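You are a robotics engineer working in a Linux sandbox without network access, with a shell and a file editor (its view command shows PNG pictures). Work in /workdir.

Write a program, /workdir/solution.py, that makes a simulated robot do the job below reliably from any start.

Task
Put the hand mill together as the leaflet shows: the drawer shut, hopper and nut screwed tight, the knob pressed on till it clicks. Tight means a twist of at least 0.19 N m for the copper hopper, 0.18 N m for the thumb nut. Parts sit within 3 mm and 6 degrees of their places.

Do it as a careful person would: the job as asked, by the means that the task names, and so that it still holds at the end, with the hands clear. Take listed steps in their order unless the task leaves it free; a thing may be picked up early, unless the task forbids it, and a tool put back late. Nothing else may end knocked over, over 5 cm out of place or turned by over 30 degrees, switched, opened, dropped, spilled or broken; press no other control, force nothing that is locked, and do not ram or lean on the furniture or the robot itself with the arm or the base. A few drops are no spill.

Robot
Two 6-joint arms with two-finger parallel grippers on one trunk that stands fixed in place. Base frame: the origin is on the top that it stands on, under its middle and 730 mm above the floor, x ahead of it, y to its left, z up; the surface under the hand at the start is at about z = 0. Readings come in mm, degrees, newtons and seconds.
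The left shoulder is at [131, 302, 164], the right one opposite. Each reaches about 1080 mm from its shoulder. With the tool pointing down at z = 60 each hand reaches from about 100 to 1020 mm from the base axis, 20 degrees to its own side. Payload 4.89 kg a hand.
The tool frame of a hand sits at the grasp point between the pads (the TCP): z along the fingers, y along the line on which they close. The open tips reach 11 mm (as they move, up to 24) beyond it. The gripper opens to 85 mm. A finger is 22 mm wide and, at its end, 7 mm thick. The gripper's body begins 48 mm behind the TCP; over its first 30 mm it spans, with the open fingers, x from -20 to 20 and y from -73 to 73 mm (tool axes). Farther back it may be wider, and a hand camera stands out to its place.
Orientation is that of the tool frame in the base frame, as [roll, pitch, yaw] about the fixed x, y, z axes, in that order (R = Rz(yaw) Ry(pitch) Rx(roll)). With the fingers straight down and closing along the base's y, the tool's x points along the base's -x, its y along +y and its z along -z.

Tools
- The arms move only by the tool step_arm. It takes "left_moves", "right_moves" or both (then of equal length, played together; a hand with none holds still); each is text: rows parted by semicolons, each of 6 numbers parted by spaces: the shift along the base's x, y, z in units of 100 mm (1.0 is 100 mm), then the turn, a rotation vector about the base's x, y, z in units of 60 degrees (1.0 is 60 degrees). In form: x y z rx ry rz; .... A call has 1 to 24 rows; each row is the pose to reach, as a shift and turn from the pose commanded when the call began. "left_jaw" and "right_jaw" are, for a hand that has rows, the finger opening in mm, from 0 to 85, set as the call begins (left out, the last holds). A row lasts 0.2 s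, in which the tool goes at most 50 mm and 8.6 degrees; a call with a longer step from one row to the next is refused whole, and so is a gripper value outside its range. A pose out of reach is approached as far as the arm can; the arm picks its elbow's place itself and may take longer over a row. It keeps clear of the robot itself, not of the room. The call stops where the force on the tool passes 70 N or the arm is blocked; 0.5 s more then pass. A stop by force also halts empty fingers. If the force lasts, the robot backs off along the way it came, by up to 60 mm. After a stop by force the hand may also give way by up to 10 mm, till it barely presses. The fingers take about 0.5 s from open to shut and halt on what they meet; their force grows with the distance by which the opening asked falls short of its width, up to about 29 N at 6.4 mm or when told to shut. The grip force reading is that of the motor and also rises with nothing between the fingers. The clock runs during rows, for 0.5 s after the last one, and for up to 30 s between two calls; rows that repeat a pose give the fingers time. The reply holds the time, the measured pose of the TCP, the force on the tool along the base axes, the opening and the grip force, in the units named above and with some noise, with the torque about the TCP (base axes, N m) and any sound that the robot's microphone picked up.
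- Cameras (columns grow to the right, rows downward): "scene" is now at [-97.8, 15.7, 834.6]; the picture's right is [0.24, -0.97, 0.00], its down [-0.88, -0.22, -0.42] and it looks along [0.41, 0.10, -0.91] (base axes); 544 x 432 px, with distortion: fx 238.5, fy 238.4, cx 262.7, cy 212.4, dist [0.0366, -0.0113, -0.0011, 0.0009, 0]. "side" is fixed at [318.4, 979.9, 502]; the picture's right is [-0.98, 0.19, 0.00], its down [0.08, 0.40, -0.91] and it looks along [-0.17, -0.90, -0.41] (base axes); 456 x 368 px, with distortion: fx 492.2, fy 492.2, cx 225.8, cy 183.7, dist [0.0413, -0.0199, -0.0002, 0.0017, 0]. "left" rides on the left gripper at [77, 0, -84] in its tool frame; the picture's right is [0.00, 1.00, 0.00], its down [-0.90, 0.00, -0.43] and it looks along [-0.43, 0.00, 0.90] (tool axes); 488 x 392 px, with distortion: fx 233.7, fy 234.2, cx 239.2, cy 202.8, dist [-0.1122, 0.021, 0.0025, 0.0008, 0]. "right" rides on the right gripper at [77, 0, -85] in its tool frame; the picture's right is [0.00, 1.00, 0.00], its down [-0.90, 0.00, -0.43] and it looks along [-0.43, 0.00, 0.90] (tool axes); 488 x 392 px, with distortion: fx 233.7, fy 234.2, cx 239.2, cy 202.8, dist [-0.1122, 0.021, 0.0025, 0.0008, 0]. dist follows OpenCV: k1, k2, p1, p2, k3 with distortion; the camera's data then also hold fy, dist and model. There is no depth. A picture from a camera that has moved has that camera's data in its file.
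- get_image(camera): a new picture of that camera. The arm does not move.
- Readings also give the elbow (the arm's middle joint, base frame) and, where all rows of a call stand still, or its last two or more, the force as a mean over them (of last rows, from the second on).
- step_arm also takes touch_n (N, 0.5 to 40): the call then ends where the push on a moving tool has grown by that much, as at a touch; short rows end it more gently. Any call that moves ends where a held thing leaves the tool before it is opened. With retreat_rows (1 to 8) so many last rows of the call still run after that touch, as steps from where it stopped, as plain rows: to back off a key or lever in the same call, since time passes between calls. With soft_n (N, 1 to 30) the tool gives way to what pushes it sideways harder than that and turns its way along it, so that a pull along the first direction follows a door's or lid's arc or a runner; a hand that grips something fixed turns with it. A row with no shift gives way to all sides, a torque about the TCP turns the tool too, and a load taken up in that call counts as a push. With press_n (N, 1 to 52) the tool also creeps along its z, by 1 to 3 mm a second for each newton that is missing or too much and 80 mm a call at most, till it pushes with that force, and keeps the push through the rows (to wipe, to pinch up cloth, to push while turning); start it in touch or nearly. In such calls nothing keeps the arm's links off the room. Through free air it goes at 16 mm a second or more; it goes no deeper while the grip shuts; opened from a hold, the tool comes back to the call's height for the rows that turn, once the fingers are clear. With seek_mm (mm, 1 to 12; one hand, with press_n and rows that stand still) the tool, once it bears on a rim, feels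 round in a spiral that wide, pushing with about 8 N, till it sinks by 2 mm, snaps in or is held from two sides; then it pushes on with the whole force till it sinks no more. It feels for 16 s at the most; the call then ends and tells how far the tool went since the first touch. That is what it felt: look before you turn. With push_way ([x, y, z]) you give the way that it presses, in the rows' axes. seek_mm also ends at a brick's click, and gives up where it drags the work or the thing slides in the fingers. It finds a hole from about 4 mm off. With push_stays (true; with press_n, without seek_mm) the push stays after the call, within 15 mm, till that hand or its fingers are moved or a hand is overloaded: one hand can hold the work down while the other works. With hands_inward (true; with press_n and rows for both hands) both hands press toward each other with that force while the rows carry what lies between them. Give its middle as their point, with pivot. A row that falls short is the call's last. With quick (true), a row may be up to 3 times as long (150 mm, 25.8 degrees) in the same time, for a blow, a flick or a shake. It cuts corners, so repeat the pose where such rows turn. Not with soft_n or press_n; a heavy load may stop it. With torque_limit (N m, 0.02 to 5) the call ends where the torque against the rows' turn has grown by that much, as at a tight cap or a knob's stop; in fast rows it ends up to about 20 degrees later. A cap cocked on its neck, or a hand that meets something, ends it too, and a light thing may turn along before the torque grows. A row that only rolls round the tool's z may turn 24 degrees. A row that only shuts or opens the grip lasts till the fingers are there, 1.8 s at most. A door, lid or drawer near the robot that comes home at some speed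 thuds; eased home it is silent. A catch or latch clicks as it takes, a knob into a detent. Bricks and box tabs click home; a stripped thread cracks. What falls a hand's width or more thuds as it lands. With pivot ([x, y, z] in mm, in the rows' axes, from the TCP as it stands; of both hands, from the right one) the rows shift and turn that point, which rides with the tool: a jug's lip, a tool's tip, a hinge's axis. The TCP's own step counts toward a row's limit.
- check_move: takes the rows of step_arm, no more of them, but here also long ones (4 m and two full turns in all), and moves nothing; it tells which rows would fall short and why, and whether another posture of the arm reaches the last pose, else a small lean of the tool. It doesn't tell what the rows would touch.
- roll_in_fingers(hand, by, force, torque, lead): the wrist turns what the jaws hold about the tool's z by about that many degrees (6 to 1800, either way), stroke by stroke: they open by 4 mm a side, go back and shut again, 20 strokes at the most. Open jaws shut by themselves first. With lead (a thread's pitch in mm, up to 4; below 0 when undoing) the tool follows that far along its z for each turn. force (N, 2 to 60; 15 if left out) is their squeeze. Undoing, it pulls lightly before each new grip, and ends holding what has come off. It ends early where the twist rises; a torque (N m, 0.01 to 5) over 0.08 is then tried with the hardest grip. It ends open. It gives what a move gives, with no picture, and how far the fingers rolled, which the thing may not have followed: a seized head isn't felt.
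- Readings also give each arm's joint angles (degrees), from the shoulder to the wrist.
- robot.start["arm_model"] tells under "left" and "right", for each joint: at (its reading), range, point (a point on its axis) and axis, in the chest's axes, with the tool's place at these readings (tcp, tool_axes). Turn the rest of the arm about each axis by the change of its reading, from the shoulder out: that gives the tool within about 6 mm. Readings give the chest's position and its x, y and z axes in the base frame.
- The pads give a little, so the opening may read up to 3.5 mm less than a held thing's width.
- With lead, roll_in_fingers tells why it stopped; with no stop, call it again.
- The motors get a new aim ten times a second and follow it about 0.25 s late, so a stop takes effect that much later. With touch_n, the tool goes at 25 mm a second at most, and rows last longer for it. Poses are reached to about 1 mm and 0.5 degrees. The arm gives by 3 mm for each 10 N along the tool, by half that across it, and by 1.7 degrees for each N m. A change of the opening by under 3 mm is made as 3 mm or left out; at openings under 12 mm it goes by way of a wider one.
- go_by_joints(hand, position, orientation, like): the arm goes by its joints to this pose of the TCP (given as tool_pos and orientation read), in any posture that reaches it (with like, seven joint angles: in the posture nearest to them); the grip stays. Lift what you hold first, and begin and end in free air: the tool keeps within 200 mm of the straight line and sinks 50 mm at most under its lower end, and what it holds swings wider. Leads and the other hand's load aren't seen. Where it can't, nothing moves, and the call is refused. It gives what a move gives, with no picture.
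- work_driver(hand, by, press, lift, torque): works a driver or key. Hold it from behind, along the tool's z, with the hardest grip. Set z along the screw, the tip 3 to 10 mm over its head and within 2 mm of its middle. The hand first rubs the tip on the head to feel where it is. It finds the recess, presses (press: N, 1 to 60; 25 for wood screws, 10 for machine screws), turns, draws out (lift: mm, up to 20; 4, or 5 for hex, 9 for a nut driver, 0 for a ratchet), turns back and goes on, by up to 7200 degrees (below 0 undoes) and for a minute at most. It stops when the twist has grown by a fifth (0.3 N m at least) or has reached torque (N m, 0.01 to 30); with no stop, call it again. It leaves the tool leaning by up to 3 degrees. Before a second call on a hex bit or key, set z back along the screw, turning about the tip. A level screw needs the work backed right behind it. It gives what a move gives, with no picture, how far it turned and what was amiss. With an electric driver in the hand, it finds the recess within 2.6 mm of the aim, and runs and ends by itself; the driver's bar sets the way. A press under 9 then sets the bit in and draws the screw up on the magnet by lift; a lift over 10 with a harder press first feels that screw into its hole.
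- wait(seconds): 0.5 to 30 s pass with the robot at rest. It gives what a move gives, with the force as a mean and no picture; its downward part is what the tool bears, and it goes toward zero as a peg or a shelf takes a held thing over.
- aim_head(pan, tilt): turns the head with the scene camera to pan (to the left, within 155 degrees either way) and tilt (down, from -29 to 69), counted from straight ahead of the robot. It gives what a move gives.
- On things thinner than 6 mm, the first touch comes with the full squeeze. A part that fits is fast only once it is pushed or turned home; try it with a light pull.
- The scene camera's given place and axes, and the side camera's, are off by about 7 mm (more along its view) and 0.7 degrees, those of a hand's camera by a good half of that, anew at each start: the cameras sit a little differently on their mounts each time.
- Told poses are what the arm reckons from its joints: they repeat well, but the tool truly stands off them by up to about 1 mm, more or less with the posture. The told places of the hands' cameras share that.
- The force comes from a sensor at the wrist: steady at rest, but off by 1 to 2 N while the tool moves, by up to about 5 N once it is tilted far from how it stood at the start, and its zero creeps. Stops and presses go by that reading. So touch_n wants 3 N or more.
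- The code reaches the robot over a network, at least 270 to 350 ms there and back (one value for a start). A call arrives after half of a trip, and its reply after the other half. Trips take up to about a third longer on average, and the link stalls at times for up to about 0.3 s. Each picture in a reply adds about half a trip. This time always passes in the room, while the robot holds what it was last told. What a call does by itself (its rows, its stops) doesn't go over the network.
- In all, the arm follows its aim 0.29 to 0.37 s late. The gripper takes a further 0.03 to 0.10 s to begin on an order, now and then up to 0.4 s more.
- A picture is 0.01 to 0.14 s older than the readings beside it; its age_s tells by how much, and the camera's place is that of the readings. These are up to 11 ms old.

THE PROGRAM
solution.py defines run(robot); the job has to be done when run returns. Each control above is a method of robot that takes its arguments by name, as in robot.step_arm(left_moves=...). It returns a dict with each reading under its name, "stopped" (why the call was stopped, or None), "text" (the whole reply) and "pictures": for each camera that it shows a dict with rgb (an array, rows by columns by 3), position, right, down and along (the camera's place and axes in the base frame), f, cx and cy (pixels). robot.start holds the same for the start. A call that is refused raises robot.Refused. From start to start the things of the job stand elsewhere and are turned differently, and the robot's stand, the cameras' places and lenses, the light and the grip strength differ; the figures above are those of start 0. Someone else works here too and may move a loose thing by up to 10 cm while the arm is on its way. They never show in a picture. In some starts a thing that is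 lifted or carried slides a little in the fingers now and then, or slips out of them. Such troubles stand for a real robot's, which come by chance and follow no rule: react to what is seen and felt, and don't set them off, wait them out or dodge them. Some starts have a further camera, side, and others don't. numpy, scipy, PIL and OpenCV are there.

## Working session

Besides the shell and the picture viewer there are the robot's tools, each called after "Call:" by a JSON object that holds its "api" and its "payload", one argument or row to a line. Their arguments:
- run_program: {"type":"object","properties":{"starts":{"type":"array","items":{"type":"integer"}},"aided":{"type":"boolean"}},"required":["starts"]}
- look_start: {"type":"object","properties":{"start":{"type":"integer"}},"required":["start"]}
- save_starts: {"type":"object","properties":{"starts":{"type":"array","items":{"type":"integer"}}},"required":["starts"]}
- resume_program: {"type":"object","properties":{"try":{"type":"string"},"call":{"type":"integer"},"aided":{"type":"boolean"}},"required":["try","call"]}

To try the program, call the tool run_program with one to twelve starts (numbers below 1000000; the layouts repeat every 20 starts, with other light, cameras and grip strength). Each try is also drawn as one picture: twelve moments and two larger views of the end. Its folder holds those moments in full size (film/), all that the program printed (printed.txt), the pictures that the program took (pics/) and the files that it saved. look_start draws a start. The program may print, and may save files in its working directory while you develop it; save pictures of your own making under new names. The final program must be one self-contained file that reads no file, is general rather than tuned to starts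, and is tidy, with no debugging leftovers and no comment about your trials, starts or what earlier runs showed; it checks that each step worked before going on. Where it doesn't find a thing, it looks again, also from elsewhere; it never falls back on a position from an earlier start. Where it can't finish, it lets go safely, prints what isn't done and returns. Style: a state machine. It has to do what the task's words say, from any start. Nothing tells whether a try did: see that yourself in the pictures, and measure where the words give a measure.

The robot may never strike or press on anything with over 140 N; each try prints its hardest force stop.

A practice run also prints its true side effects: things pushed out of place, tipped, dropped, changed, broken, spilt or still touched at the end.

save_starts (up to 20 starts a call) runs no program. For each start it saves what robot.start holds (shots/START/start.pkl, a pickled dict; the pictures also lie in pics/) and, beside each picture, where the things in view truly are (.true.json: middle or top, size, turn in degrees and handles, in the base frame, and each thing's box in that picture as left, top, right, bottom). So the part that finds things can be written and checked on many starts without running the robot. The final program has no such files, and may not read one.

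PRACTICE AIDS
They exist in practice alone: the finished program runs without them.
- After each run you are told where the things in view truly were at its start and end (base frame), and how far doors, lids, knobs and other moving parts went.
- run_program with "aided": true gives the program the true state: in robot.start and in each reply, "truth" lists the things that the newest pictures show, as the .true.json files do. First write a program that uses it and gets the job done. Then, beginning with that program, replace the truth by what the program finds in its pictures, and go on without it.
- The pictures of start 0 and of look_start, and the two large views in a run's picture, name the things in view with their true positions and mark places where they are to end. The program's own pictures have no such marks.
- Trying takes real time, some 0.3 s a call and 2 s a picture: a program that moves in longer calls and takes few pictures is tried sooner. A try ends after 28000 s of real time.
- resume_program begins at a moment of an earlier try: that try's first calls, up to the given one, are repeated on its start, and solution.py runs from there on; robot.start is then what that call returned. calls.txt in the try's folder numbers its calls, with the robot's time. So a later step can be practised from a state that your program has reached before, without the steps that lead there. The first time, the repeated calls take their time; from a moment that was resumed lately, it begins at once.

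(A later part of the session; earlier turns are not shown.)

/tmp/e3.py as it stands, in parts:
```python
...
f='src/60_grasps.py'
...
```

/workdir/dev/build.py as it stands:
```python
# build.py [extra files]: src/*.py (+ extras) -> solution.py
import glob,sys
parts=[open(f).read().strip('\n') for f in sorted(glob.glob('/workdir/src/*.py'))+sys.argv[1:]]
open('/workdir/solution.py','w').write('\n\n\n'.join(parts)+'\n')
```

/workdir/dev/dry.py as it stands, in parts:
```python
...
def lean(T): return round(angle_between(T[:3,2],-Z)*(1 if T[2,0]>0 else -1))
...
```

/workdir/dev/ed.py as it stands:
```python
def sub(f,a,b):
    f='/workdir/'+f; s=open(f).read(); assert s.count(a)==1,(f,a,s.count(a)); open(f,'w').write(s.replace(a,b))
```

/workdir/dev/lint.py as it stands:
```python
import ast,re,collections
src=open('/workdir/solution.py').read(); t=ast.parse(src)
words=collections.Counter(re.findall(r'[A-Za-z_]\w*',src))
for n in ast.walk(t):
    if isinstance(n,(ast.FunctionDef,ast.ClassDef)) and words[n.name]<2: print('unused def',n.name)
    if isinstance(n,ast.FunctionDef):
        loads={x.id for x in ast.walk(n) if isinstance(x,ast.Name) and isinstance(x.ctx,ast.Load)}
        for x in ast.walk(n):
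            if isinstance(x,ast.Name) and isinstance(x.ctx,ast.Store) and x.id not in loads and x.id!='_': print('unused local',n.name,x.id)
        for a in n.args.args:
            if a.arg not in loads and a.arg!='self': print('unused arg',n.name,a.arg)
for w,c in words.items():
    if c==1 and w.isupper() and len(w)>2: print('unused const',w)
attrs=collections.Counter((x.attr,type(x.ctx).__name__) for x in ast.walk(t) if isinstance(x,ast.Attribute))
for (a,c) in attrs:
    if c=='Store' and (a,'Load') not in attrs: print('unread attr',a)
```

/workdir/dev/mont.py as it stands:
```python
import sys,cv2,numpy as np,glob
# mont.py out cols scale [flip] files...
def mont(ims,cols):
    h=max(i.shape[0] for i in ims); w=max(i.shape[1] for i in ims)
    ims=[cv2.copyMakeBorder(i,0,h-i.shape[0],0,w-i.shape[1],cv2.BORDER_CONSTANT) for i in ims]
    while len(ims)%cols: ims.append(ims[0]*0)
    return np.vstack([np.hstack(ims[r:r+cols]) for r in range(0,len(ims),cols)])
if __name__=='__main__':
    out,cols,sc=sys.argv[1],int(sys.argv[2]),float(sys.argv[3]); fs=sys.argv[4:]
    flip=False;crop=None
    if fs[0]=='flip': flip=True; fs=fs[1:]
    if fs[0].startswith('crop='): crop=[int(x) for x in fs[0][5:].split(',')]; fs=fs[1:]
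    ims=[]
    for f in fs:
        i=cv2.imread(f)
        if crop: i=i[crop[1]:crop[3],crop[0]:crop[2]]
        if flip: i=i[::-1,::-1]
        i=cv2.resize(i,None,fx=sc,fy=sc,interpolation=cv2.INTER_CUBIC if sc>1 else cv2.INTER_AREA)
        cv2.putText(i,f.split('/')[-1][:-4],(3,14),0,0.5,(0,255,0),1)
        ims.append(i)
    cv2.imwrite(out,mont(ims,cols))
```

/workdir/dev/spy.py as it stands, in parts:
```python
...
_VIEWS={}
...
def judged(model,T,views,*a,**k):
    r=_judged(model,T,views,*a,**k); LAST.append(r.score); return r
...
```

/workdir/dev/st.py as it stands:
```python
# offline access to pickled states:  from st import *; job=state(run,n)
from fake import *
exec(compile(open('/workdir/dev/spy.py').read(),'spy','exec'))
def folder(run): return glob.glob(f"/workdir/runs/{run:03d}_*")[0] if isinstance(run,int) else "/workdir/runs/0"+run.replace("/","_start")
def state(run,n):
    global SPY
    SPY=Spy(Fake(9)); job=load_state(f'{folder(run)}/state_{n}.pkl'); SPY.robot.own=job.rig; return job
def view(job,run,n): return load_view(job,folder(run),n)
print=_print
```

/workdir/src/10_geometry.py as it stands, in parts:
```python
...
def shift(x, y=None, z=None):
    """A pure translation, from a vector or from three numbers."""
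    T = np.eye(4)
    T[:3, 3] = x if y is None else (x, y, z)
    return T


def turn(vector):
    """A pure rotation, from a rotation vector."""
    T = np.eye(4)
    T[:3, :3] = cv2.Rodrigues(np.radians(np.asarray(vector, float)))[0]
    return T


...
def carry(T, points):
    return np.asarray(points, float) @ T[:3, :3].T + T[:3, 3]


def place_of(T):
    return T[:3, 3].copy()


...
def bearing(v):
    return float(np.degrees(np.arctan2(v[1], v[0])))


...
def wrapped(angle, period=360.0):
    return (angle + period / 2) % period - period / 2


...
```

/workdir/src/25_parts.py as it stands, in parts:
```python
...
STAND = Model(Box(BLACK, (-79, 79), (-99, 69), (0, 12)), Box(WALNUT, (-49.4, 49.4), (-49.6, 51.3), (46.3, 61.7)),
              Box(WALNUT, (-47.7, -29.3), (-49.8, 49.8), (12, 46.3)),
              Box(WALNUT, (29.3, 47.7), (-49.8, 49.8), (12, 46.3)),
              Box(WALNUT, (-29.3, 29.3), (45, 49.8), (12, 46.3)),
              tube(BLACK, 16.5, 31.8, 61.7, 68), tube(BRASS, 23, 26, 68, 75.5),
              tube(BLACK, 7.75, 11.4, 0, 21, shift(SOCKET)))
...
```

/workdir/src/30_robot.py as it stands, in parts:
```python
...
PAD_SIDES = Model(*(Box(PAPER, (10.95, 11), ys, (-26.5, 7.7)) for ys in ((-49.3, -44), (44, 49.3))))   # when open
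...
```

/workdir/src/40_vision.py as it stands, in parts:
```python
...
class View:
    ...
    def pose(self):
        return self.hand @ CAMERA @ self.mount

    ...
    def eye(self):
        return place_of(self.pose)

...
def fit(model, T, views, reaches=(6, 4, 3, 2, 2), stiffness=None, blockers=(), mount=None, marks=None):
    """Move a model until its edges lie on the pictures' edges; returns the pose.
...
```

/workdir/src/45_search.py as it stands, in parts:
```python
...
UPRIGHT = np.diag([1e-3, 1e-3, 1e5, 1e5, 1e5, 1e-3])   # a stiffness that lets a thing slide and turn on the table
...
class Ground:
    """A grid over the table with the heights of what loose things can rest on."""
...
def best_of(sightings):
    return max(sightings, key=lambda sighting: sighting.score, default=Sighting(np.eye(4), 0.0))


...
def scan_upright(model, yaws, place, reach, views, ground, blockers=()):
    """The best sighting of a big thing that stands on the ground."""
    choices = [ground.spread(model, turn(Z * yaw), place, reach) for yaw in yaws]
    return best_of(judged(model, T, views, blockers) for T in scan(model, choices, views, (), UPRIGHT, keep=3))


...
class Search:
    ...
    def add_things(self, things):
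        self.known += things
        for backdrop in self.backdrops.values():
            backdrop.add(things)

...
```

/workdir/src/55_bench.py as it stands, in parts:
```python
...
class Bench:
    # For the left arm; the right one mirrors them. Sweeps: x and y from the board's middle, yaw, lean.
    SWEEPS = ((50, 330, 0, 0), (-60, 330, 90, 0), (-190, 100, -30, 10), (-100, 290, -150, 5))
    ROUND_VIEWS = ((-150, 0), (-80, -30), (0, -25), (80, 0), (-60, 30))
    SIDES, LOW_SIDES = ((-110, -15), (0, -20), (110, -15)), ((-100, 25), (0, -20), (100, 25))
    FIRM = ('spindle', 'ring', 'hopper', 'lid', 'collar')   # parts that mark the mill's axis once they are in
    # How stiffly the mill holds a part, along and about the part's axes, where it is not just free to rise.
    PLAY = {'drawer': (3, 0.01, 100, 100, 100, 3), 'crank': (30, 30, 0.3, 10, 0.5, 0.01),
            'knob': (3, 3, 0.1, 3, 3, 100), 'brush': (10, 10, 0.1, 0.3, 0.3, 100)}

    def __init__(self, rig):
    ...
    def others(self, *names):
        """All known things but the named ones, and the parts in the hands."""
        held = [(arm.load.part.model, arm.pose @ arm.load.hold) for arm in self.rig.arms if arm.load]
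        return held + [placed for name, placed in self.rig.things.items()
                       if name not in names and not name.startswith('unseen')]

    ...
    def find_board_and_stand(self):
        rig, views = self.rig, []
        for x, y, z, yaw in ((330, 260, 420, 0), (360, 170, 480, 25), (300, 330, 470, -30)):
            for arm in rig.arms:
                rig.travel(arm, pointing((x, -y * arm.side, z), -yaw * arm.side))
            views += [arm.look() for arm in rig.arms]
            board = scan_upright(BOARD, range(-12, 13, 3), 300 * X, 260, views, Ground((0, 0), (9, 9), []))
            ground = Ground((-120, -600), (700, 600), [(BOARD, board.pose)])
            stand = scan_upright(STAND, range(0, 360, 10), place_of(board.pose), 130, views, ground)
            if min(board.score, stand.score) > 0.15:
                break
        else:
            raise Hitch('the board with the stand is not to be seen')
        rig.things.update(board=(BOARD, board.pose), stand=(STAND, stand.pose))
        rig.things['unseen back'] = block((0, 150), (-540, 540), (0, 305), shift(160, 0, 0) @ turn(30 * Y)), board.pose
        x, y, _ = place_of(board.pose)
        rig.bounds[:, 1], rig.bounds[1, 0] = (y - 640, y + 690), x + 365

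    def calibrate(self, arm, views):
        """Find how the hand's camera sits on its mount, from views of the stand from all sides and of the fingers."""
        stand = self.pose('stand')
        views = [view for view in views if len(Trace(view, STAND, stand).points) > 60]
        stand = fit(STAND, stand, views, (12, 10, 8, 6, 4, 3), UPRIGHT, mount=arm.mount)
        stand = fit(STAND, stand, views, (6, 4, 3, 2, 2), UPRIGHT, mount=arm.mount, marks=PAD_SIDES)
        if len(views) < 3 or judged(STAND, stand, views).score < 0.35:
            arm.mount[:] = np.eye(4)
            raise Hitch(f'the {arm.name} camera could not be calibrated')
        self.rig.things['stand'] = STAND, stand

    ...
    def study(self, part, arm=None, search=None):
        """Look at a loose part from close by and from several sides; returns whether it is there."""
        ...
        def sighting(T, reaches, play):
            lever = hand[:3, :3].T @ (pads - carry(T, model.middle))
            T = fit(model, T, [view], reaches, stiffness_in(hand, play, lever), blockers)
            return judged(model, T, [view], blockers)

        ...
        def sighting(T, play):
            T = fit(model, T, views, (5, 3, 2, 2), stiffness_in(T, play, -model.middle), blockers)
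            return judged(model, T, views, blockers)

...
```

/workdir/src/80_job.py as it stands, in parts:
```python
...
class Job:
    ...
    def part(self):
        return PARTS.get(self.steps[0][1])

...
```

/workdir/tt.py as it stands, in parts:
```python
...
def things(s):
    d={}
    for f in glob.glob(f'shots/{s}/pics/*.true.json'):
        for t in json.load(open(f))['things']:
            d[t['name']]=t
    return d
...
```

View /tmp/a.png

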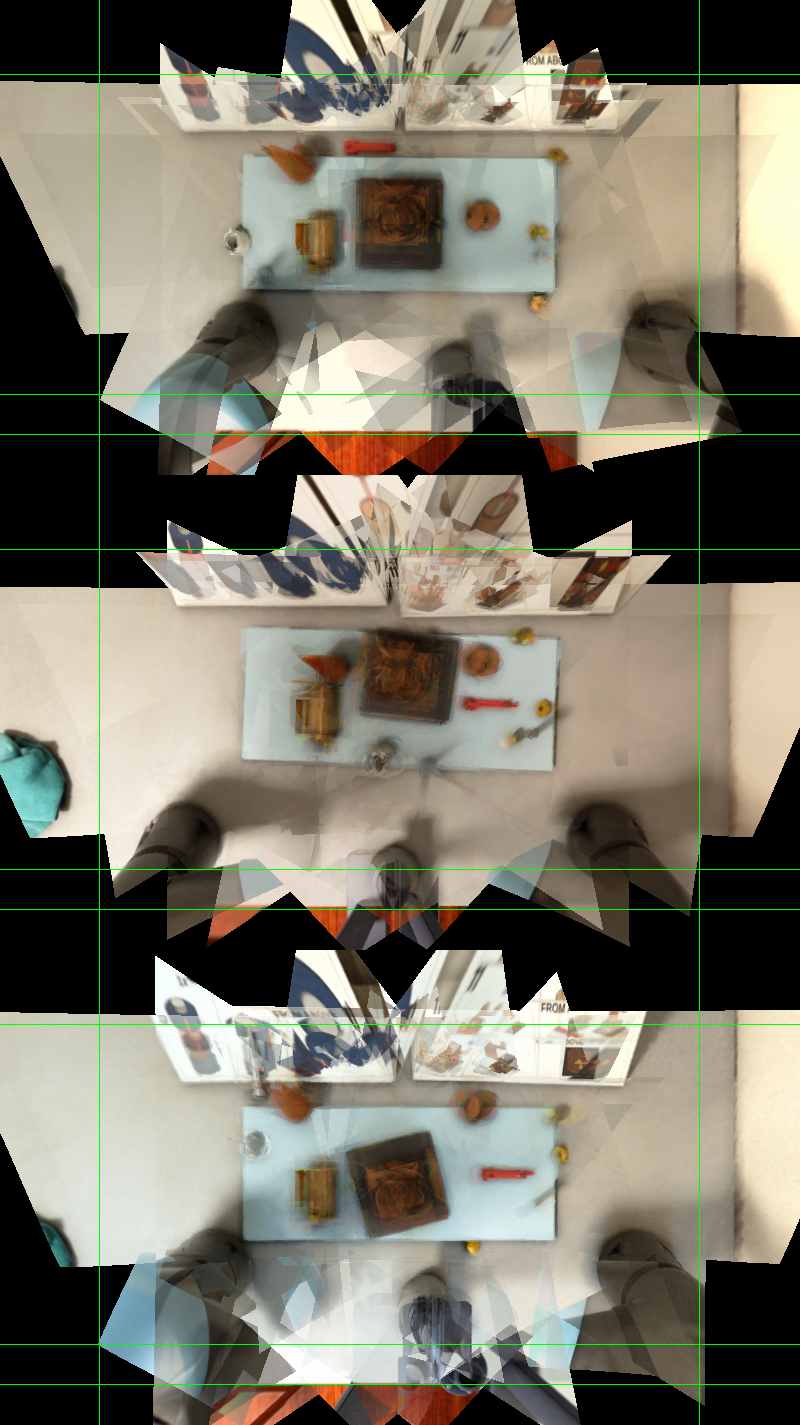

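```bash
cd /workdir/dev; cat > /tmp/e.py <<'EOF'
from ed import sub
sub('55_bench',"Ground(middle - (420, 600), middle + (300, 600), supports)","Ground(middle - (360, 600), middle + (300, 600), supports)")
sub('55_bench',"""        stand = fit(STAND, stand, views, (6, 4, 3, 2, 2), UPRIGHT, mount=arm.mount, marks=PAD_SIDES)
""","""        yaws = bearing(stand[:3, 0]) + np.arange(0, 360, 90)   # from afar, its sides are easily taken for each other
        stand = self.scan_board(STAND, yaws, carry(stand, STAND.middle), 45, views).pose
        stand = fit(STAND, stand, views, (6, 4, 3, 2, 2), UPRIGHT, mount=arm.mount, marks=PAD_SIDES)
""")
sub('55_bench',"""        board = Ground(place[:2] - 300, place[:2] + 300, [self.rig.things['board']])
        blockers = self.others('stand', *self.seated)
        found = scan_upright(model, range(yaw - 60, yaw + 61, 10), place, 130, views, board, blockers)
""","""        blockers = self.others('stand', *self.seated)
        found = self.scan_board(model, range(yaw - 60, yaw + 61, 10), place, 130, views, blockers)
""")
sub('55_bench',"""    # ---- The first survey ----
""","""    def scan_board(self, model, yaws, place, reach, views, blockers=()):
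        \"\"\"The best sighting of a big thing that stands on the board near a place.\"\"\"
        board = Ground(place[:2] - 300, place[:2] + 300, [self.rig.things['board']])
        return scan_upright(model, yaws, place, reach, views, board, blockers)

    # ---- The first survey ----
""")
sub('55_bench',"""                    if sighting.score <= search.SURE and self.study(part, search=search):
                        search.add_things([self.rig.things[part.name]])
""","""                    doubtful = sighting.score <= search.SURE or sighting.pose[2, 2] < 0.5
                    if doubtful and self.study(part, search=search):
                        search.add_things([self.rig.things[part.name]])
""")
EOF
cat ed.py; python3 - < /tmp/e.py; cat > t55.py <<'EOF'
from st import *
import time,sys
for run in ('48/55','48/60','48/57','48/66','48/68'):
    import st; st._VIEWS.clear()
    ns=sorted(int(f.split('_')[-1][:-4]) for f in glob.glob(folder(run)+'/state_*.pkl'))
    job=state(run,ns[1])
    vn=sorted(int(f.split('_')[-1][:-4]) for f in glob.glob(folder(run)+'/view_*.pkl'))
    vs=[view(job,run,k) for k in vn if k<=45]
    S0=job.bench.pose('stand'); arm=job.rig.arms[0]; m0=arm.mount.copy()
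    for name,S in (('same',S0),('180 plate',S0@shift(0,-30,0)@turn(Z*180)),('90',S0@turn(Z*90)@shift(5,5,0)),('-90 plate',S0@shift(0,-15,0)@turn(Z*-90)@shift(0,15,0))):
        job.rig.things['stand']=STAND,S; arm.mount[:]=np.eye(4); t=time.time()
        try: job.bench.calibrate(arm,[v for v in vs if v.mount is arm.mount][1:])
        except Hitch as h: print(h)
        S=job.bench.pose('stand')
        print(run,name,np.round(place_of(S)-place_of(S0),1),round(wrapped(bearing(S[:3,0])-bearing(S0[:3,0])),1),np.round(place_of(arm.mount)-place_of(m0),1),round(time.time()-t,1))
EOF
export OMP_NUM_THREADS=1 OPENBLAS_NUM_THREADS=1; python3 build.py >/dev/null; cd ..; python3 dev/build.py; cd dev; python3 t55.py
```

```text
def sub(f,a,b):
    f='/workdir/'+f; s=open(f).read(); assert s.count(a)==1,(f,a,s.count(a)); open(f,'w').write(s.replace(a,b))
48/55 same [ 0.3 -0.4  0. ] -0.3 [ 0. -0.  0.] 1.3
the left camera could not be calibrated
48/55 180 plate [-29.   -7.5   0. ] -180.0 [2.  2.6 4.5] 1.3
48/55 90 [ 0.5 -0.4  0. ] 90.2 [ 7.4 -1.3  1.3] 1.2
the left camera could not be calibrated
48/55 -90 plate [-10.8 -18.3   0. ] -90.0 [2.  2.6 4.5] 1.1
48/60 same [-0.4  0.   0. ] -0.2 [-0. -0. -0.] 1.2
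the left camera could not be calibrated
48/60 180 plate [-30.    0.2  -0. ] -180.0 [-2.4 -1.2 -8.5] 1.2
48/60 90 [-0.3  0.1  0. ] 88.9 [-0.2  0.2 -0. ] 1.2
the left camera could not be calibrated
48/60 -90 plate [-15.1 -14.9  -0. ] -90.0 [-2.4 -1.2 -8.5] 1.2
48/57 same [ 0.2 -0.1  0. ] 0.1 [ 0. -0. -0.] 1.2
the left camera could not be calibrated
48/57 180 plate [ -3.8 -29.8  -0. ] -180.0 [-2.6 -0.1 -4.8] 1.2
48/57 90 [ 0.3 -0.1  0. ] 89.3 [ 0.2  0.2 -0.2] 1.2
the left camera could not be calibrated
48/57 -90 plate [ 13.  -16.8  -0. ] -90.0 [-2.6 -0.1 -4.8] 1.2
48/66 same [0.4 0.2 0. ] 0.2 [-0. -0.  0.] 1.2
the left camera could not be calibrated
48/66 180 plate [-30.   0.   0.] -180.0 [-2.1 -3.  -3.5] 1.2
48/66 90 [ 0.5 -0.1  0. ] 89.9 [ 0.1  0.3 -0.3] 1.2
the left camera could not be calibrated
48/66 -90 plate [-15. -15.  -0.] -90.0 [-2.1 -3.  -3.5] 1.2
48/68 same [-0.6  0.1 -0. ] 0.1 [ 0.  0. -0.] 1.2
the left camera could not be calibrated
48/68 180 plate [ -7.9 -28.9  -0. ] -180.0 [-0.8  0.7  0.3] 1.2
48/68 90 [-0.5  0.1 -0. ] 90.1 [ 0.3  0.2 -0.3] 1.2
the left camera could not be calibrated
48/68 -90 plate [ 10.5 -18.4  -0. ] -90.0 [-0.8  0.7  0.3] 1.2Traceback (most recent call last):
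  File "<stdin>", line 2, in <module>
  File "/workdir/dev/ed.py", line 2, in sub
    f='/workdir/'+f; s=open(f).read(); assert s.count(a)==1,(f,a,s.count(a)); open(f,'w').write(s.replace(a,b))
                       ~~~~^^^
FileNotFoundError: [Errno 2] No such file or directory: '/workdir/55_bench'
```

```bash
cd /workdir/dev; sed -i "s#'55_bench'#'src/55_bench.py'#" /tmp/e.py; python3 - < /tmp/e.py; export OMP_NUM_THREADS=1 OPENBLAS_NUM_THREADS=1; cd ..; python3 dev/build.py; cd dev; head -20 load.py; python3 t55.py
```

```text
import glob,sys,pickle,time,json
sys.path.insert(0,'/workdir/dev')
from mont import mont
for _f in sorted(glob.glob('/workdir/src/*.py')):
    exec(compile(open(_f).read(),_f,'exec'))
np.set_printoptions(precision=2,suppress=True,linewidth=160)
def overlay(view,items,c=None,rad=None,size=480,flip=True,blockers=()):
    img=np.uint8(np.clip(view.rgb[...,::-1],0,255))
    if c is None: c=carry(items[0][1],items[0][0].middle)
    if rad is None: rad=items[0][0].radius*1.15
    uv=view.project(np.array(c,float)); r=rad*view.focal[0]/norm(c-view.eye); s=size/(2*r)
    sg=-1 if flip else 1
    M=np.array([[sg*s,0,size/2-sg*s*uv[0]],[0,sg*s,size/2-sg*s*uv[1]]])
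    out=cv2.warpAffine(img,M,(size,size),flags=cv2.INTER_CUBIC)
    for m,T in items:
        t=Trace(view,m,T,blockers)
        for p,w in zip(view.project(carry(T,t.points))@M[:,:2].T+M[:,2],t.weight):
            cv2.circle(out,tuple(np.int32(np.round(p*8))),9,(0,255,0) if w>0.9 else (255,255,0) if w>0.4 else (255,0,255),-1,cv2.LINE_AA,3)
    return out
def true_pose(t,model):
48/55 same [ 0.5 -0.4 -0. ] 179.7 [ 0.1 -0.2  0.3] 2.6
48/55 180 plate [ 0.5 -0.4 -0. ] 179.7 [ 0.1 -0.2  0.3] 2.6
48/55 90 [ 0.5 -0.4 -0. ] 179.7 [ 0.1 -0.2  0.3] 2.6
the left camera could not be calibrated
48/55 -90 plate [-10.8 -18.3   0. ] -90.0 [2.  2.6 4.5] 2.4
48/60 same [-0.4  0.  -0. ] -0.2 [-0.  0. -0.] 2.5
48/60 180 plate [-0.4  0.  -0. ] -0.2 [-0. -0. -0.] 2.5
48/60 90 [-0.4  0.  -0. ] -0.2 [-0.  0. -0.] 2.5
the left camera could not be calibrated
48/60 -90 plate [-15.1 -14.9  -0. ] -90.0 [-2.4 -1.2 -8.5] 2.6
48/57 same [ 0.2 -0.1 -0. ] 0.1 [ 0. -0. -0.] 2.6
48/57 180 plate [ 0.2 -0.1 -0. ] 0.1 [ 0. -0.  0.] 2.5
48/57 90 [ 0.2 -0.1 -0. ] 0.1 [ 0. -0.  0.] 2.5
48/57 -90 plate [-3.3 -3.2 -0. ] -0.3 [-8.3  1.7  0.7] 2.6
48/66 same [0.4 0.2 0. ] 0.2 [-0.  0. -0.] 2.6
48/66 180 plate [0.4 0.2 0. ] 0.2 [-0. -0.  0.] 2.6
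48/66 90 [0.4 0.2 0. ] 0.2 [-0.  0. -0.] 2.5
the left camera could not be calibrated
48/66 -90 plate [-15. -15.  -0.] -90.0 [-2.1 -3.  -3.5] 2.6
48/68 same [-0.6  0.1  0. ] 0.1 [-0.  0. -0.] 2.6
48/68 180 plate [-0.6  0.1  0. ] 0.1 [ 0.  0. -0.] 2.6
48/68 90 [-0.6  0.1  0. ] 0.1 [-0. -0. -0.] 2.7
48/68 -90 plate [ 0.  -0.6  0. ] 0.8 [-0.7 19.9  4.9] 2.6
```

```bash
cd /workdir/dev; cat > /tmp/e.py <<'EOF'
from ed import sub
sub('src/55_bench.py',"""        stand = fit(STAND, stand, views, (12, 10, 8, 6, 4, 3), UPRIGHT, mount=arm.mount)
        yaws = bearing(stand[:3, 0]) + np.arange(0, 360, 90)   # from afar, its sides are easily taken for each other
        stand = self.scan_board(STAND, yaws, carry(stand, STAND.middle), 45, views).pose
""","""        yaws = bearing(stand[:3, 0]) + np.arange(0, 360, 90)   # from afar, its sides are easily taken for each other
        stand = self.scan_board(STAND, yaws, carry(stand, STAND.middle), 45, views).pose
        stand = fit(STAND, stand, views, (12, 10, 8, 6, 4, 3), UPRIGHT, mount=arm.mount)
        stand = best_of(judged(STAND, stand @ turn(Z * spin), views) for spin in range(0, 360, 90)).pose
""")
EOF
python3 - < /tmp/e.py; export OMP_NUM_THREADS=1 OPENBLAS_NUM_THREADS=1; sed -i "s#('48/55','48/60','48/57','48/66','48/68')#('48/55','48/60','48/57','48/66','48/68','48/54','48/53','48/61','48/62','48/67','48/72')#" t55.py; sed -i 's/; arm=job.rig.arms\[0\]; m0=arm.mount.copy()/; arm=job.rig.arms[int(sys.argv[1])]; m0=arm.mount.copy()/' t55.py; (python3 t55.py 0 > /tmp/o0 2>&1 &  python3 t55.py 1 > /tmp/o1 2>&1; wait); paste /tmp/o0 /tmp/o1
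```

```text
48/55 same [ 0.5 -0.4 -0. ] 179.7 [ 0.1 -0.2  0.3] 3.0	48/55 same [ 0.1 -0.  -0. ] 179.8 [ 0.2 -0.1  0. ] 3.1
48/55 180 plate [ 0.5 -0.4 -0. ] 179.7 [ 0.1 -0.2  0.3] 2.9	48/55 180 plate [ 0.1 -0.  -0. ] 179.8 [ 0.2 -0.1  0. ] 3.0
48/55 90 [ 0.5 -0.4 -0. ] 179.7 [ 0.1 -0.2  0.3] 2.9	48/55 90 [ 0.1 -0.  -0. ] 179.8 [ 0.2 -0.1  0.1] 3.0
48/55 -90 plate [ 0.5 -0.4 -0. ] 179.7 [ 0.1 -0.2  0.3] 3.0	48/55 -90 plate [ 0.1 -0.  -0. ] 179.8 [ 0.2 -0.1  0. ] 3.2
48/60 same [-0.4  0.  -0. ] -0.2 [-0. -0. -0.] 3.0	48/60 same [ 0. -0. -0.] 0.0 [0. 0. 0.] 3.0
48/60 180 plate [-0.4  0.  -0. ] -0.2 [-0. -0. -0.] 3.0	48/60 180 plate [ 0. -0. -0.] 0.0 [0. 0. 0.] 3.0
48/60 90 [-0.4  0.  -0. ] -0.2 [-0.  0. -0.] 3.0	48/60 90 [ 0.  0. -0.] 0.0 [ 0. -0.  0.] 3.0
48/60 -90 plate [-0.4  0.  -0. ] -0.2 [-0. -0. -0.] 3.5	48/60 -90 plate [ 0. -0. -0.] 0.0 [0. 0. 0.] 3.3
48/57 same [ 0.2 -0.1 -0. ] 0.1 [ 0. -0. -0.] 3.2	48/57 same [-0. -0. -0.] 0.0 [-0. -0.  0.] 3.2
48/57 180 plate [ 0.2 -0.1 -0. ] 0.1 [ 0. -0. -0.] 3.2	48/57 180 plate [-0. -0. -0.] 0.0 [-0. -0.  0.] 3.2
48/57 90 [ 0.2 -0.1 -0. ] 0.1 [ 0. -0. -0.] 3.1	48/57 90 [-0.  0. -0.] -0.0 [-0. -0.  0.] 3.1
48/57 -90 plate [ 0.2 -0.1 -0. ] 0.1 [ 0. -0. -0.] 3.1	48/57 -90 plate [-0. -0. -0.] 0.0 [-0. -0.  0.] 3.1
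48/66 same [0.4 0.2 0. ] 0.2 [-0. -0.  0.] 3.0	48/66 same [-0. -0.  0.] 0.0 [-0.  0. -0.] 3.1
48/66 180 plate [0.4 0.2 0. ] 0.2 [-0. -0.  0.] 3.0	48/66 180 plate [-0. -0.  0.] 0.0 [-0.  0. -0.] 3.0
48/66 90 [0.4 0.2 0. ] 0.2 [-0.  0. -0.] 3.1	48/66 90 [ 0. -0.  0.] 0.0 [0. 0. 0.] 3.1
48/66 -90 plate [0.4 0.2 0. ] 0.2 [-0. -0.  0.] 3.2	48/66 -90 plate [-0. -0.  0.] 0.0 [-0.  0. -0.] 3.1
48/68 same [-0.6  0.1  0. ] 0.1 [ 0.  0. -0.] 3.2	48/68 same [-0.  0.  0.] -0.0 [ 0.  0. -0.] 3.1
48/68 180 plate [-0.6  0.1  0. ] 0.1 [ 0.  0. -0.] 3.1	48/68 180 plate [-0.  0.  0.] -0.0 [ 0.  0. -0.] 3.1
48/68 90 [-0.6  0.1  0. ] 0.1 [ 0. -0. -0.] 3.2	48/68 90 [-0. -0.  0.] -0.0 [ 0.  0. -0.] 3.1
48/68 -90 plate [-0.6  0.1  0. ] 0.1 [ 0.  0. -0.] 3.1	48/68 -90 plate [-0.  0.  0.] -0.0 [ 0.  0. -0.] 3.0
48/54 same [ 0.1 -0.2  0. ] 0.1 [ 0. -0.  0.] 3.0	48/54 same [0. 0. 0.] 0.0 [0. 0. 0.] 3.0
48/54 180 plate [ 0.1 -0.2  0. ] 0.1 [ 0. -0.  0.] 3.0	48/54 180 plate [0. 0. 0.] 0.0 [0. 0. 0.] 3.0
48/54 90 [ 0.1 -0.2  0. ] 0.1 [-0.  0.  0.] 3.0	48/54 90 [0. 0. 0.] 0.0 [ 0. -0. -0.] 3.0
48/54 -90 plate [ 0.1 -0.2  0. ] 0.1 [ 0. -0.  0.] 2.9	48/54 -90 plate [0. 0. 0.] 0.0 [0. 0. 0.] 2.9
48/53 same [-0.3  0.5 -0. ] 0.1 [ 0.  0. -0.] 2.9	48/53 same [ 0.  0. -0.] 0.0 [ 0. -0.  0.] 3.0
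48/53 180 plate [-0.3  0.5 -0. ] 0.1 [ 0.  0. -0.] 2.9	48/53 180 plate [ 0.  0. -0.] 0.0 [ 0. -0.  0.] 2.9
48/53 90 [-0.3  0.5 -0. ] 0.1 [0. 0. 0.] 2.9	48/53 90 [ 0. -0. -0.] 0.0 [ 0. -0.  0.] 3.0
48/53 -90 plate [-0.3  0.5 -0. ] 0.1 [ 0.  0. -0.] 2.9	48/53 -90 plate [ 0.  0. -0.] 0.0 [ 0. -0.  0.] 3.0
48/61 same [-0.2  0.1 -0. ] 0.2 [-0. -0.  0.] 2.9	48/61 same [ 0.  0. -0.] -0.0 [-0. -0.  0.] 2.9
48/61 180 plate [-0.2  0.1 -0. ] 0.2 [-0. -0.  0.] 2.9	48/61 180 plate [ 0.  0. -0.] -0.0 [-0. -0.  0.] 2.9
48/61 90 [-0.2  0.1 -0. ] 0.2 [-0. -0.  0.] 2.9	48/61 90 [ 0.  0. -0.] -0.0 [-0. -0.  0.] 2.9
48/61 -90 plate [-0.2  0.1 -0. ] 0.2 [-0. -0.  0.] 3.0	48/61 -90 plate [ 0.  0. -0.] -0.0 [-0. -0.  0.] 3.0
48/62 same [-0.2 -0.3  0. ] 0.1 [ 0. -0. -0.] 3.0	48/62 same [-0.  0.  0.] 0.0 [ 0.  0. -0.] 3.0
48/62 180 plate [-0.2 -0.3  0. ] 0.1 [ 0. -0. -0.] 3.0	48/62 180 plate [-0.  0.  0.] 0.0 [ 0.  0. -0.] 3.1
48/62 90 [-0.2 -0.3  0. ] 0.1 [0. 0. 0.] 3.0	48/62 90 [-0. -0.  0.] -0.0 [ 0. -0. -0.] 3.0
48/62 -90 plate [-0.2 -0.3  0. ] 0.1 [ 0. -0. -0.] 2.9	48/62 -90 plate [-0.  0.  0.] 0.0 [ 0.  0. -0.] 3.0
48/67 same [-0.   0.4  0. ] 0.2 [ 0. -0.  0.] 2.9	48/67 same [-0.1 -0.1  0. ] 0.1 [-0.  -0.1 -0. ] 2.6
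48/67 180 plate [-0.   0.4  0. ] 0.2 [ 0. -0.  0.] 2.9	48/67 180 plate [-0.1 -0.1  0. ] 0.1 [-0.  -0.1 -0. ] 2.5
48/67 90 [-0.   0.4  0. ] 0.2 [ 0.  0. -0.] 2.9	48/67 90 [-0.1 -0.1  0. ] 0.1 [-0.  -0.1 -0. ] 2.6
48/67 -90 plate [-0.   0.4  0. ] 0.2 [ 0. -0.  0.] 2.9	48/67 -90 plate [-0.1 -0.1  0. ] 0.1 [-0.  -0.1 -0. ] 2.6
48/72 same [ 0.1 -0.4  0. ] 0.1 [ 0. -0.  0.] 3.0	48/72 same [-0.  0. -0.] 0.0 [-0.  0.  0.] 3.0
48/72 180 plate [ 0.1 -0.4  0. ] 0.1 [ 0. -0.  0.] 3.0	48/72 180 plate [-0.  0. -0.] 0.0 [-0.  0.  0.] 2.9
48/72 90 [ 0.1 -0.4  0. ] 0.1 [0. 0. 0.] 2.9	48/72 90 [-0.  0. -0.] 0.0 [-0.  0.  0.] 2.9
48/72 -90 plate [ 0.1 -0.4  0. ] 0.1 [ 0. -0.  0.] 2.9	48/72 -90 plate [-0.  0. -0.] 0.0 [-0.  0.  0.] 2.9
```

```bash
cd /workdir/dev; cat > /tmp/e.py <<'EOF'
from ed import sub
sub('src/55_bench.py',"""        rig, views = self.rig, []
        for x, y, z, yaw in ((330, 260, 420, 0), (360, 170, 480, 25), (300, 330, 470, -30)):
""","""        rig, views = self.rig, []
        for x, y, z, yaw in rig.chance.permutation(self.OVERVIEWS) if 'stand' in rig.things else self.OVERVIEWS:
""")
sub('src/55_bench.py',"""    # For the left arm; the right one mirrors them. Sweeps: x and y from the board's middle, yaw, lean.
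""","""    # Where the left hand looks from; the right one mirrors it.
    # Overviews: x, y, z, yaw. Sweeps: x and y from the board's middle, yaw, lean. The others: yaw, lean.
    OVERVIEWS = ((330, 260, 420, 0), (360, 170, 480, 25), (300, 330, 470, -30))
""")
EOF
python3 - < /tmp/e.py; python3 lint.py; cd ..; ./go - 0 "job.steps[0][1]=='ring'"
```

```text
unused arg limbs eye
unused arg limbs spacing
unused def check
unused def tighten
unused def inspect
unused def recover
unused arg plan earlier
unused const TCP
unused const INTER_LINEAR
unused const BORDER_REPLICATE
```

Call:
{"api": "run_program", "payload": {
  "starts": [55,60],
  "aided": true
}}

```text
start 55: the program ran to its end; ended at 365 s after 149 calls; force stops 0; side effects: none; picture: runs/049_start55/film.png
truly, at the start (base frame, mm): hand mill stand middle [228.0, 54.0, 50.0], turned 104.0 degrees; spice drawer middle [202.0, 200.0, 30.0], turned -90.0 degrees; cone spindle middle [438.0, 328.0, 49.0], turned -67.0 degrees; grinding ring middle [297.0, 337.0, 24.0], turned -13.0 degrees; hopper lid middle [372.0, -97.0, 21.0], turned -7.0 degrees; setting collar middle [286.0, -267.0, 13.0], turned 37.0 degrees; mill crank middle [248.0, -157.0, 23.0], turned -90.0 degrees; mill brush middle [190.0, -218.0, 51.0], turned -90.0 degrees; copper hopper middle [376.0, 248.0, 42.0], turned 61.0 degrees; thumb nut middle [107.0, -92.0, 9.0], turned -80.0 degrees; crank knob middle [354.0, -251.0, 28.0], turned -42.0 degrees; hand mill leaflet middle [527.0, -189.0, 133.0], turned -92.0 degrees; lunch jar leaflet middle [527.0, 270.0, 133.0], turned -90.0 degrees; blue board middle [250.0, 50.0, 6.0], turned -90.0 degrees
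truly, at the end (base frame, mm): hand mill stand middle [227.0, 54.0, 50.0], turned 104.0 degrees; spice drawer middle [230.0, 55.0, 42.0], turned 104.0 degrees; cone spindle middle [212.0, 50.0, 129.0], turned 77.0 degrees; grinding ring middle [297.0, 337.0, 24.0], turned -13.0 degrees; hopper lid middle [372.0, -97.0, 21.0], turned -7.0 degrees; setting collar middle [286.0, -267.0, 13.0], turned 37.0 degrees; mill crank middle [248.0, -157.0, 23.0], turned -90.0 degrees; mill brush middle [190.0, -218.0, 51.0], turned -90.0 degrees; copper hopper middle [376.0, 248.0, 42.0], turned 61.0 degrees; thumb nut middle [107.0, -92.0, 9.0], turned -80.0 degrees; crank knob middle [354.0, -251.0, 28.0], turned -42.0 degrees; blue board middle [250.0, 50.0, 6.0], turned -90.0 degrees; hand mill leaflet middle [527.0, -189.0, 133.0], turned -92.0 degrees; lunch jar leaflet middle [528.0, 270.0, 133.0], turned -90.0 degrees
END #149 t 364 cpu 70

start 60: the program ran to its end; ended at 312 s after 134 calls; force stops 0; side effects: none; picture: runs/049_start60/film.png
truly, at the start (base frame, mm): hand mill stand middle [297.0, 102.0, 50.0], turned -91.0 degrees; spice drawer middle [250.0, 253.0, 30.0], turned -91.0 degrees; cone spindle middle [197.0, 369.0, 67.0], turned -167.0 degrees; grinding ring middle [258.0, 422.0, 21.0], turned 0.0 degrees; hopper lid middle [309.0, -52.0, 21.0], turned 80.0 degrees; setting collar middle [426.0, -210.0, 13.0], turned -171.0 degrees; mill crank middle [447.0, 159.0, 11.0], turned -90.0 degrees; mill brush middle [234.0, -165.0, 51.0], turned -91.0 degrees; copper hopper middle [400.0, 292.0, 42.0], turned 33.0 degrees; thumb nut middle [278.0, -161.0, 21.0], turned 9.0 degrees; crank knob middle [139.0, -170.0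, 14.0], turned -102.0 degrees; hand mill leaflet middle [577.0, -120.0, 133.0], turned -90.0 degrees; lunch jar leaflet middle [577.0, 320.0, 133.0], turned -90.0 degrees; blue board middle [297.0, 102.0, 6.0], turned -91.0 degrees
truly, at the end (base frame, mm): hand mill stand middle [297.0, 103.0, 50.0], turned -91.0 degrees; spice drawer middle [294.0, 102.0, 42.0], turned -91.0 degrees; cone spindle middle [312.0, 102.0, 129.0], turned 179.0 degrees; grinding ring middle [258.0, 422.0, 21.0], turned 0.0 degrees; hopper lid middle [309.0, -52.0, 21.0], turned 80.0 degrees; setting collar middle [426.0, -211.0, 13.0], turned -171.0 degrees; mill crank middle [447.0, 159.0, 11.0], turned -90.0 degrees; mill brush middle [234.0, -165.0, 51.0], turned -91.0 degrees; copper hopper middle [401.0, 292.0, 42.0], turned 33.0 degrees; thumb nut middle [278.0, -161.0, 21.0], turned 9.0 degrees; crank knob middle [139.0, -170.0, 14.0], turned -102.0 degrees; blue board middle [297.0, 102.0, 6.0], turned -91.0 degrees; lunch jar leaflet middle [577.0, 320.0, 133.0], turned -90.0 degrees; hand mill leaflet middle [577.0, -120.0, 133.0], turned -90.0 degrees
END #134 t 312 cpu 43
```

```bash
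cd /workdir; cut -c1-170 runs/049_start55/log.txt | head -90; grep -n "note hopper\|search" runs/049_start60/log.txt | cut -c1-200
```

```text
[SURVEY None] #0 t 0 cpu 0
    #4 board [247.9, 51.5, 0.0] err [-22.7, -4.2, -0.3] tilt 0/0 yaw -179.1 [0.37, 0.37, 0.37, 0.39, 0.4, 0.4]
    #24 calib left [-1.8, -2.7, -4.5] [0.2, -0.2, 0.3] err [-0.1, -0.7, -0.2] tilt 0/0 yaw 0.2 sc 0.53 0.43 0.74
    #44 calib right [-1.4, 2.0, -2.0] [-0.4, 0.1, 0.2] err [-0.8, -0.2, -0.3] tilt 0/0 yaw 0.3 sc 0.53 0.43 0.73
    leaflets ['leaflet -1', 'leaflet 1'] [0.89, 0.89, 0.89, 0.66, 0.66, 0.66]
    search {'drawer': 0.73, 'crank': 0.59, 'hopper': 0.49, 'brush': 0.76, 'lid': 0.64, 'ring': 0.65, 'knob': 0.66, 'collar': 0.54, 'nut': 0.45, 'spindle': 0.2}
    #44 note drawer [202.5, 199.9, 29.3] err [0.5, -0.1, -0.7] tilt 0/0 yaw -0.0 sc 0.23 0.25 0.12
    #44 note crank [247.5, -156.8, 22.5] err [-0.5, 0.2, -0.5] tilt 0/0 yaw -0.2 sc 
    #44 note hopper [376.8, 248.4, 41.7] err [0.8, 0.4, -0.3] tilt 0/0 sc 
    #44 note brush [189.7, -218.0, 49.4] err [-0.3, 0.0, -1.6] tilt 0/0 sc 
    #44 note lid [372.6, -97.5, 20.8] err [0.6, -0.5, -0.2] tilt 0/0 sc 
    #44 note ring [297.6, 337.5, 23.7] err [0.6, 0.5, -0.3] tilt 0/0 sc 
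    #44 note knob [353.7, -251.2, 27.6] err [-0.3, -0.2, -0.4] tilt 0/0 sc 
    #44 note collar [285.3, -266.6, 13.5] err [-0.7, 0.4, 0.5] tilt 37/36 sc 
    #44 note nut [107.6, -92.1, 8.9] err [0.6, -0.1, -0.1] tilt 2/0 sc 
    #44 note spindle [146.2, 56.6, 33.3] err [-291.8, -271.4, -15.7] tilt 97/44 sc 
    search {'spindle': 0.29}
    #66 note spindle [441.7, 328.6, 52.9] err [3.7, 0.6, 3.9] tilt 39/44 sc 0.25 0.20 0.22
    #73 note spindle [438.4, 328.7, 50.5] err [0.4, 0.7, 1.5] tilt 44/44 sc 0.41 0.18 0.40
Done: find everything
[TAKE drawer] #73 t 217 cpu 64
    plan ('drawer', 'left', 'lean', 0, 'open', 78, '')
    #77 refit drawer True err [0.9, -0.3, -0.7] tilt 0/0 yaw -0.2 sc 0.82
      #83 step_arm left {'left_jaw': 0.0} at [185.8, 199.7, 37.6] F [-0.6, -0.6, 1.3]: None | gap 56.1 grip 38.1
    #84 take True gap 56.1
[SET drawer] #84 t 246 cpu 65
    #91 load drawer moved [0.2, 0.3] err [-0.2, -0.8, -0.1] tilt 0/0 yaw 0.2 sc 0.65 0.39 0.46
    #91 mill left True [213.3, 50.2] 104.3 err [-0.1, -0.1, -0.3] tilt 0/0 yaw 0.3 sc 0.72
    bring spin 0.0 lean 0 gap 56.1
    #103 feel short 0.2
    #103 note drawer [270.1, 64.1, 42.3] seated off 41.2
[CHECK drawer] #105 t 287 cpu 66
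    #106 mill left True [213.4, 49.7] 104.3 err [-0.1, -0.6, -0.3] tilt 0/0 yaw 0.3 sc 0.74
    #106 note drawer [270.0, 64.3, 41.7] seated off 41.3 err [0.0, -0.7, -0.3] tilt 0/0 yaw -0.0 sc 0.73 0.72 0.73
Done: put the drawer in
[SHUT drawer] #106 t 287 cpu 66
    #108 mill left True [213.4, 50.0] 104.3 err [-0.0, -0.4, -0.3] tilt 0/0 yaw 0.3 sc 0.75
    #108 note drawer [270.1, 64.5, 41.7] seated off 41.3 err [0.1, -0.5, -0.3] tilt 0/0 yaw -0.0 sc 0.59 0.59 0.58
      #109 step_arm left {'left_jaw': 0.0} at [345.7, 83.8, 132.3] F [-0.7, -0.5, 0.0]: None | gap 0.0 grip 30.7
      #115 step_arm left {'touch_n': 8} at [297.5, 71.8, 63.2] F [0.6, -0.1, 0.4]: stopped in row 7 (left hand): the force on the tool changed by as much | 
    #115 feel short -0.7
    #116 note drawer [230.2, 54.2, 41.3] seated off 0.0
    #118 mill left True [213.4, 49.7] 104.3 err [0.9, -0.6, -0.3] tilt 0/0 yaw 0.3 sc 0.76
    #118 note drawer [230.2, 54.0, 41.4] seated off 0.1 err [0.2, -1.0, -0.6] tilt 0/0 yaw 0.2 sc 0.56 0.52 0.56
Done: shut the drawer
[TAKE spindle] #118 t 308 cpu 67
    plan ('spindle', 'left', 'lean', 16, 'open', 34.2, '')
    #121 refit spindle True err [1.0, 0.6, 1.0] tilt 44/44 sc 0.57
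      #127 step_arm left {'left_jaw': 0.0} at [429.5, 328.1, 65.6] F [-0.3, -0.5, -0.7]: None | gap 12.9 grip 37.5
    #128 take True gap 12.9
[SET spindle] #128 t 330 cpu 69
    #135 load spindle moved [0.0, 0.0] err [-0.4, -0.2, 0.7] tilt 0/0 sc 0.39 0.29 0.44
    #135 mill left True [213.0, 49.8] 103.9 err [0.5, -0.6, -0.3] tilt 0/0 yaw -0.1 sc 0.73
    bring spin 210.0 lean 60 gap 12.9
      #146 step_arm left {'touch_n': 4} at [224.4, 37.5, 134.1] F [-1.7, 3.0, 1.2]: stopped in row 13 (left hand): the force on the tool changed by as muc | 
    #146 feel short 0.1
    #146 note spindle [212.4, 50.0, 129.1] seated off 0.7
[CHECK spindle] #148 t 364 cpu 70
    #149 mill left True [213.4, 49.3] 104.1 err [0.9, -1.0, -0.3] tilt 0/0 yaw 0.1 sc 0.56
    #149 note spindle [213.4, 49.1, 129.1] seated off 0.1 err [1.4, -0.9, 0.1] tilt 0/0 sc 0.42 0.43 0.43
Done: put the spindle in
    #149 note spindle [213.4, 49.3, 129.0] seated off 0.0
END #149 t 364 cpu 70
6:    search {'drawer': 0.72, 'crank': 0.55, 'hopper': 0.54, 'brush': 0.62, 'lid': 0.76, 'ring': 0.57, 'knob': 0.5, 'collar': 0.42, 'nut': 0.69, 'spindle': 0.55}
9:    #43 note hopper [400.1, 291.9, 41.7] err [0.1, -0.1, -0.3] tilt 0/0 sc 
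```

```bash
cd /workdir; ./go; tail -3 solution.py
```

```text
(no output)
```

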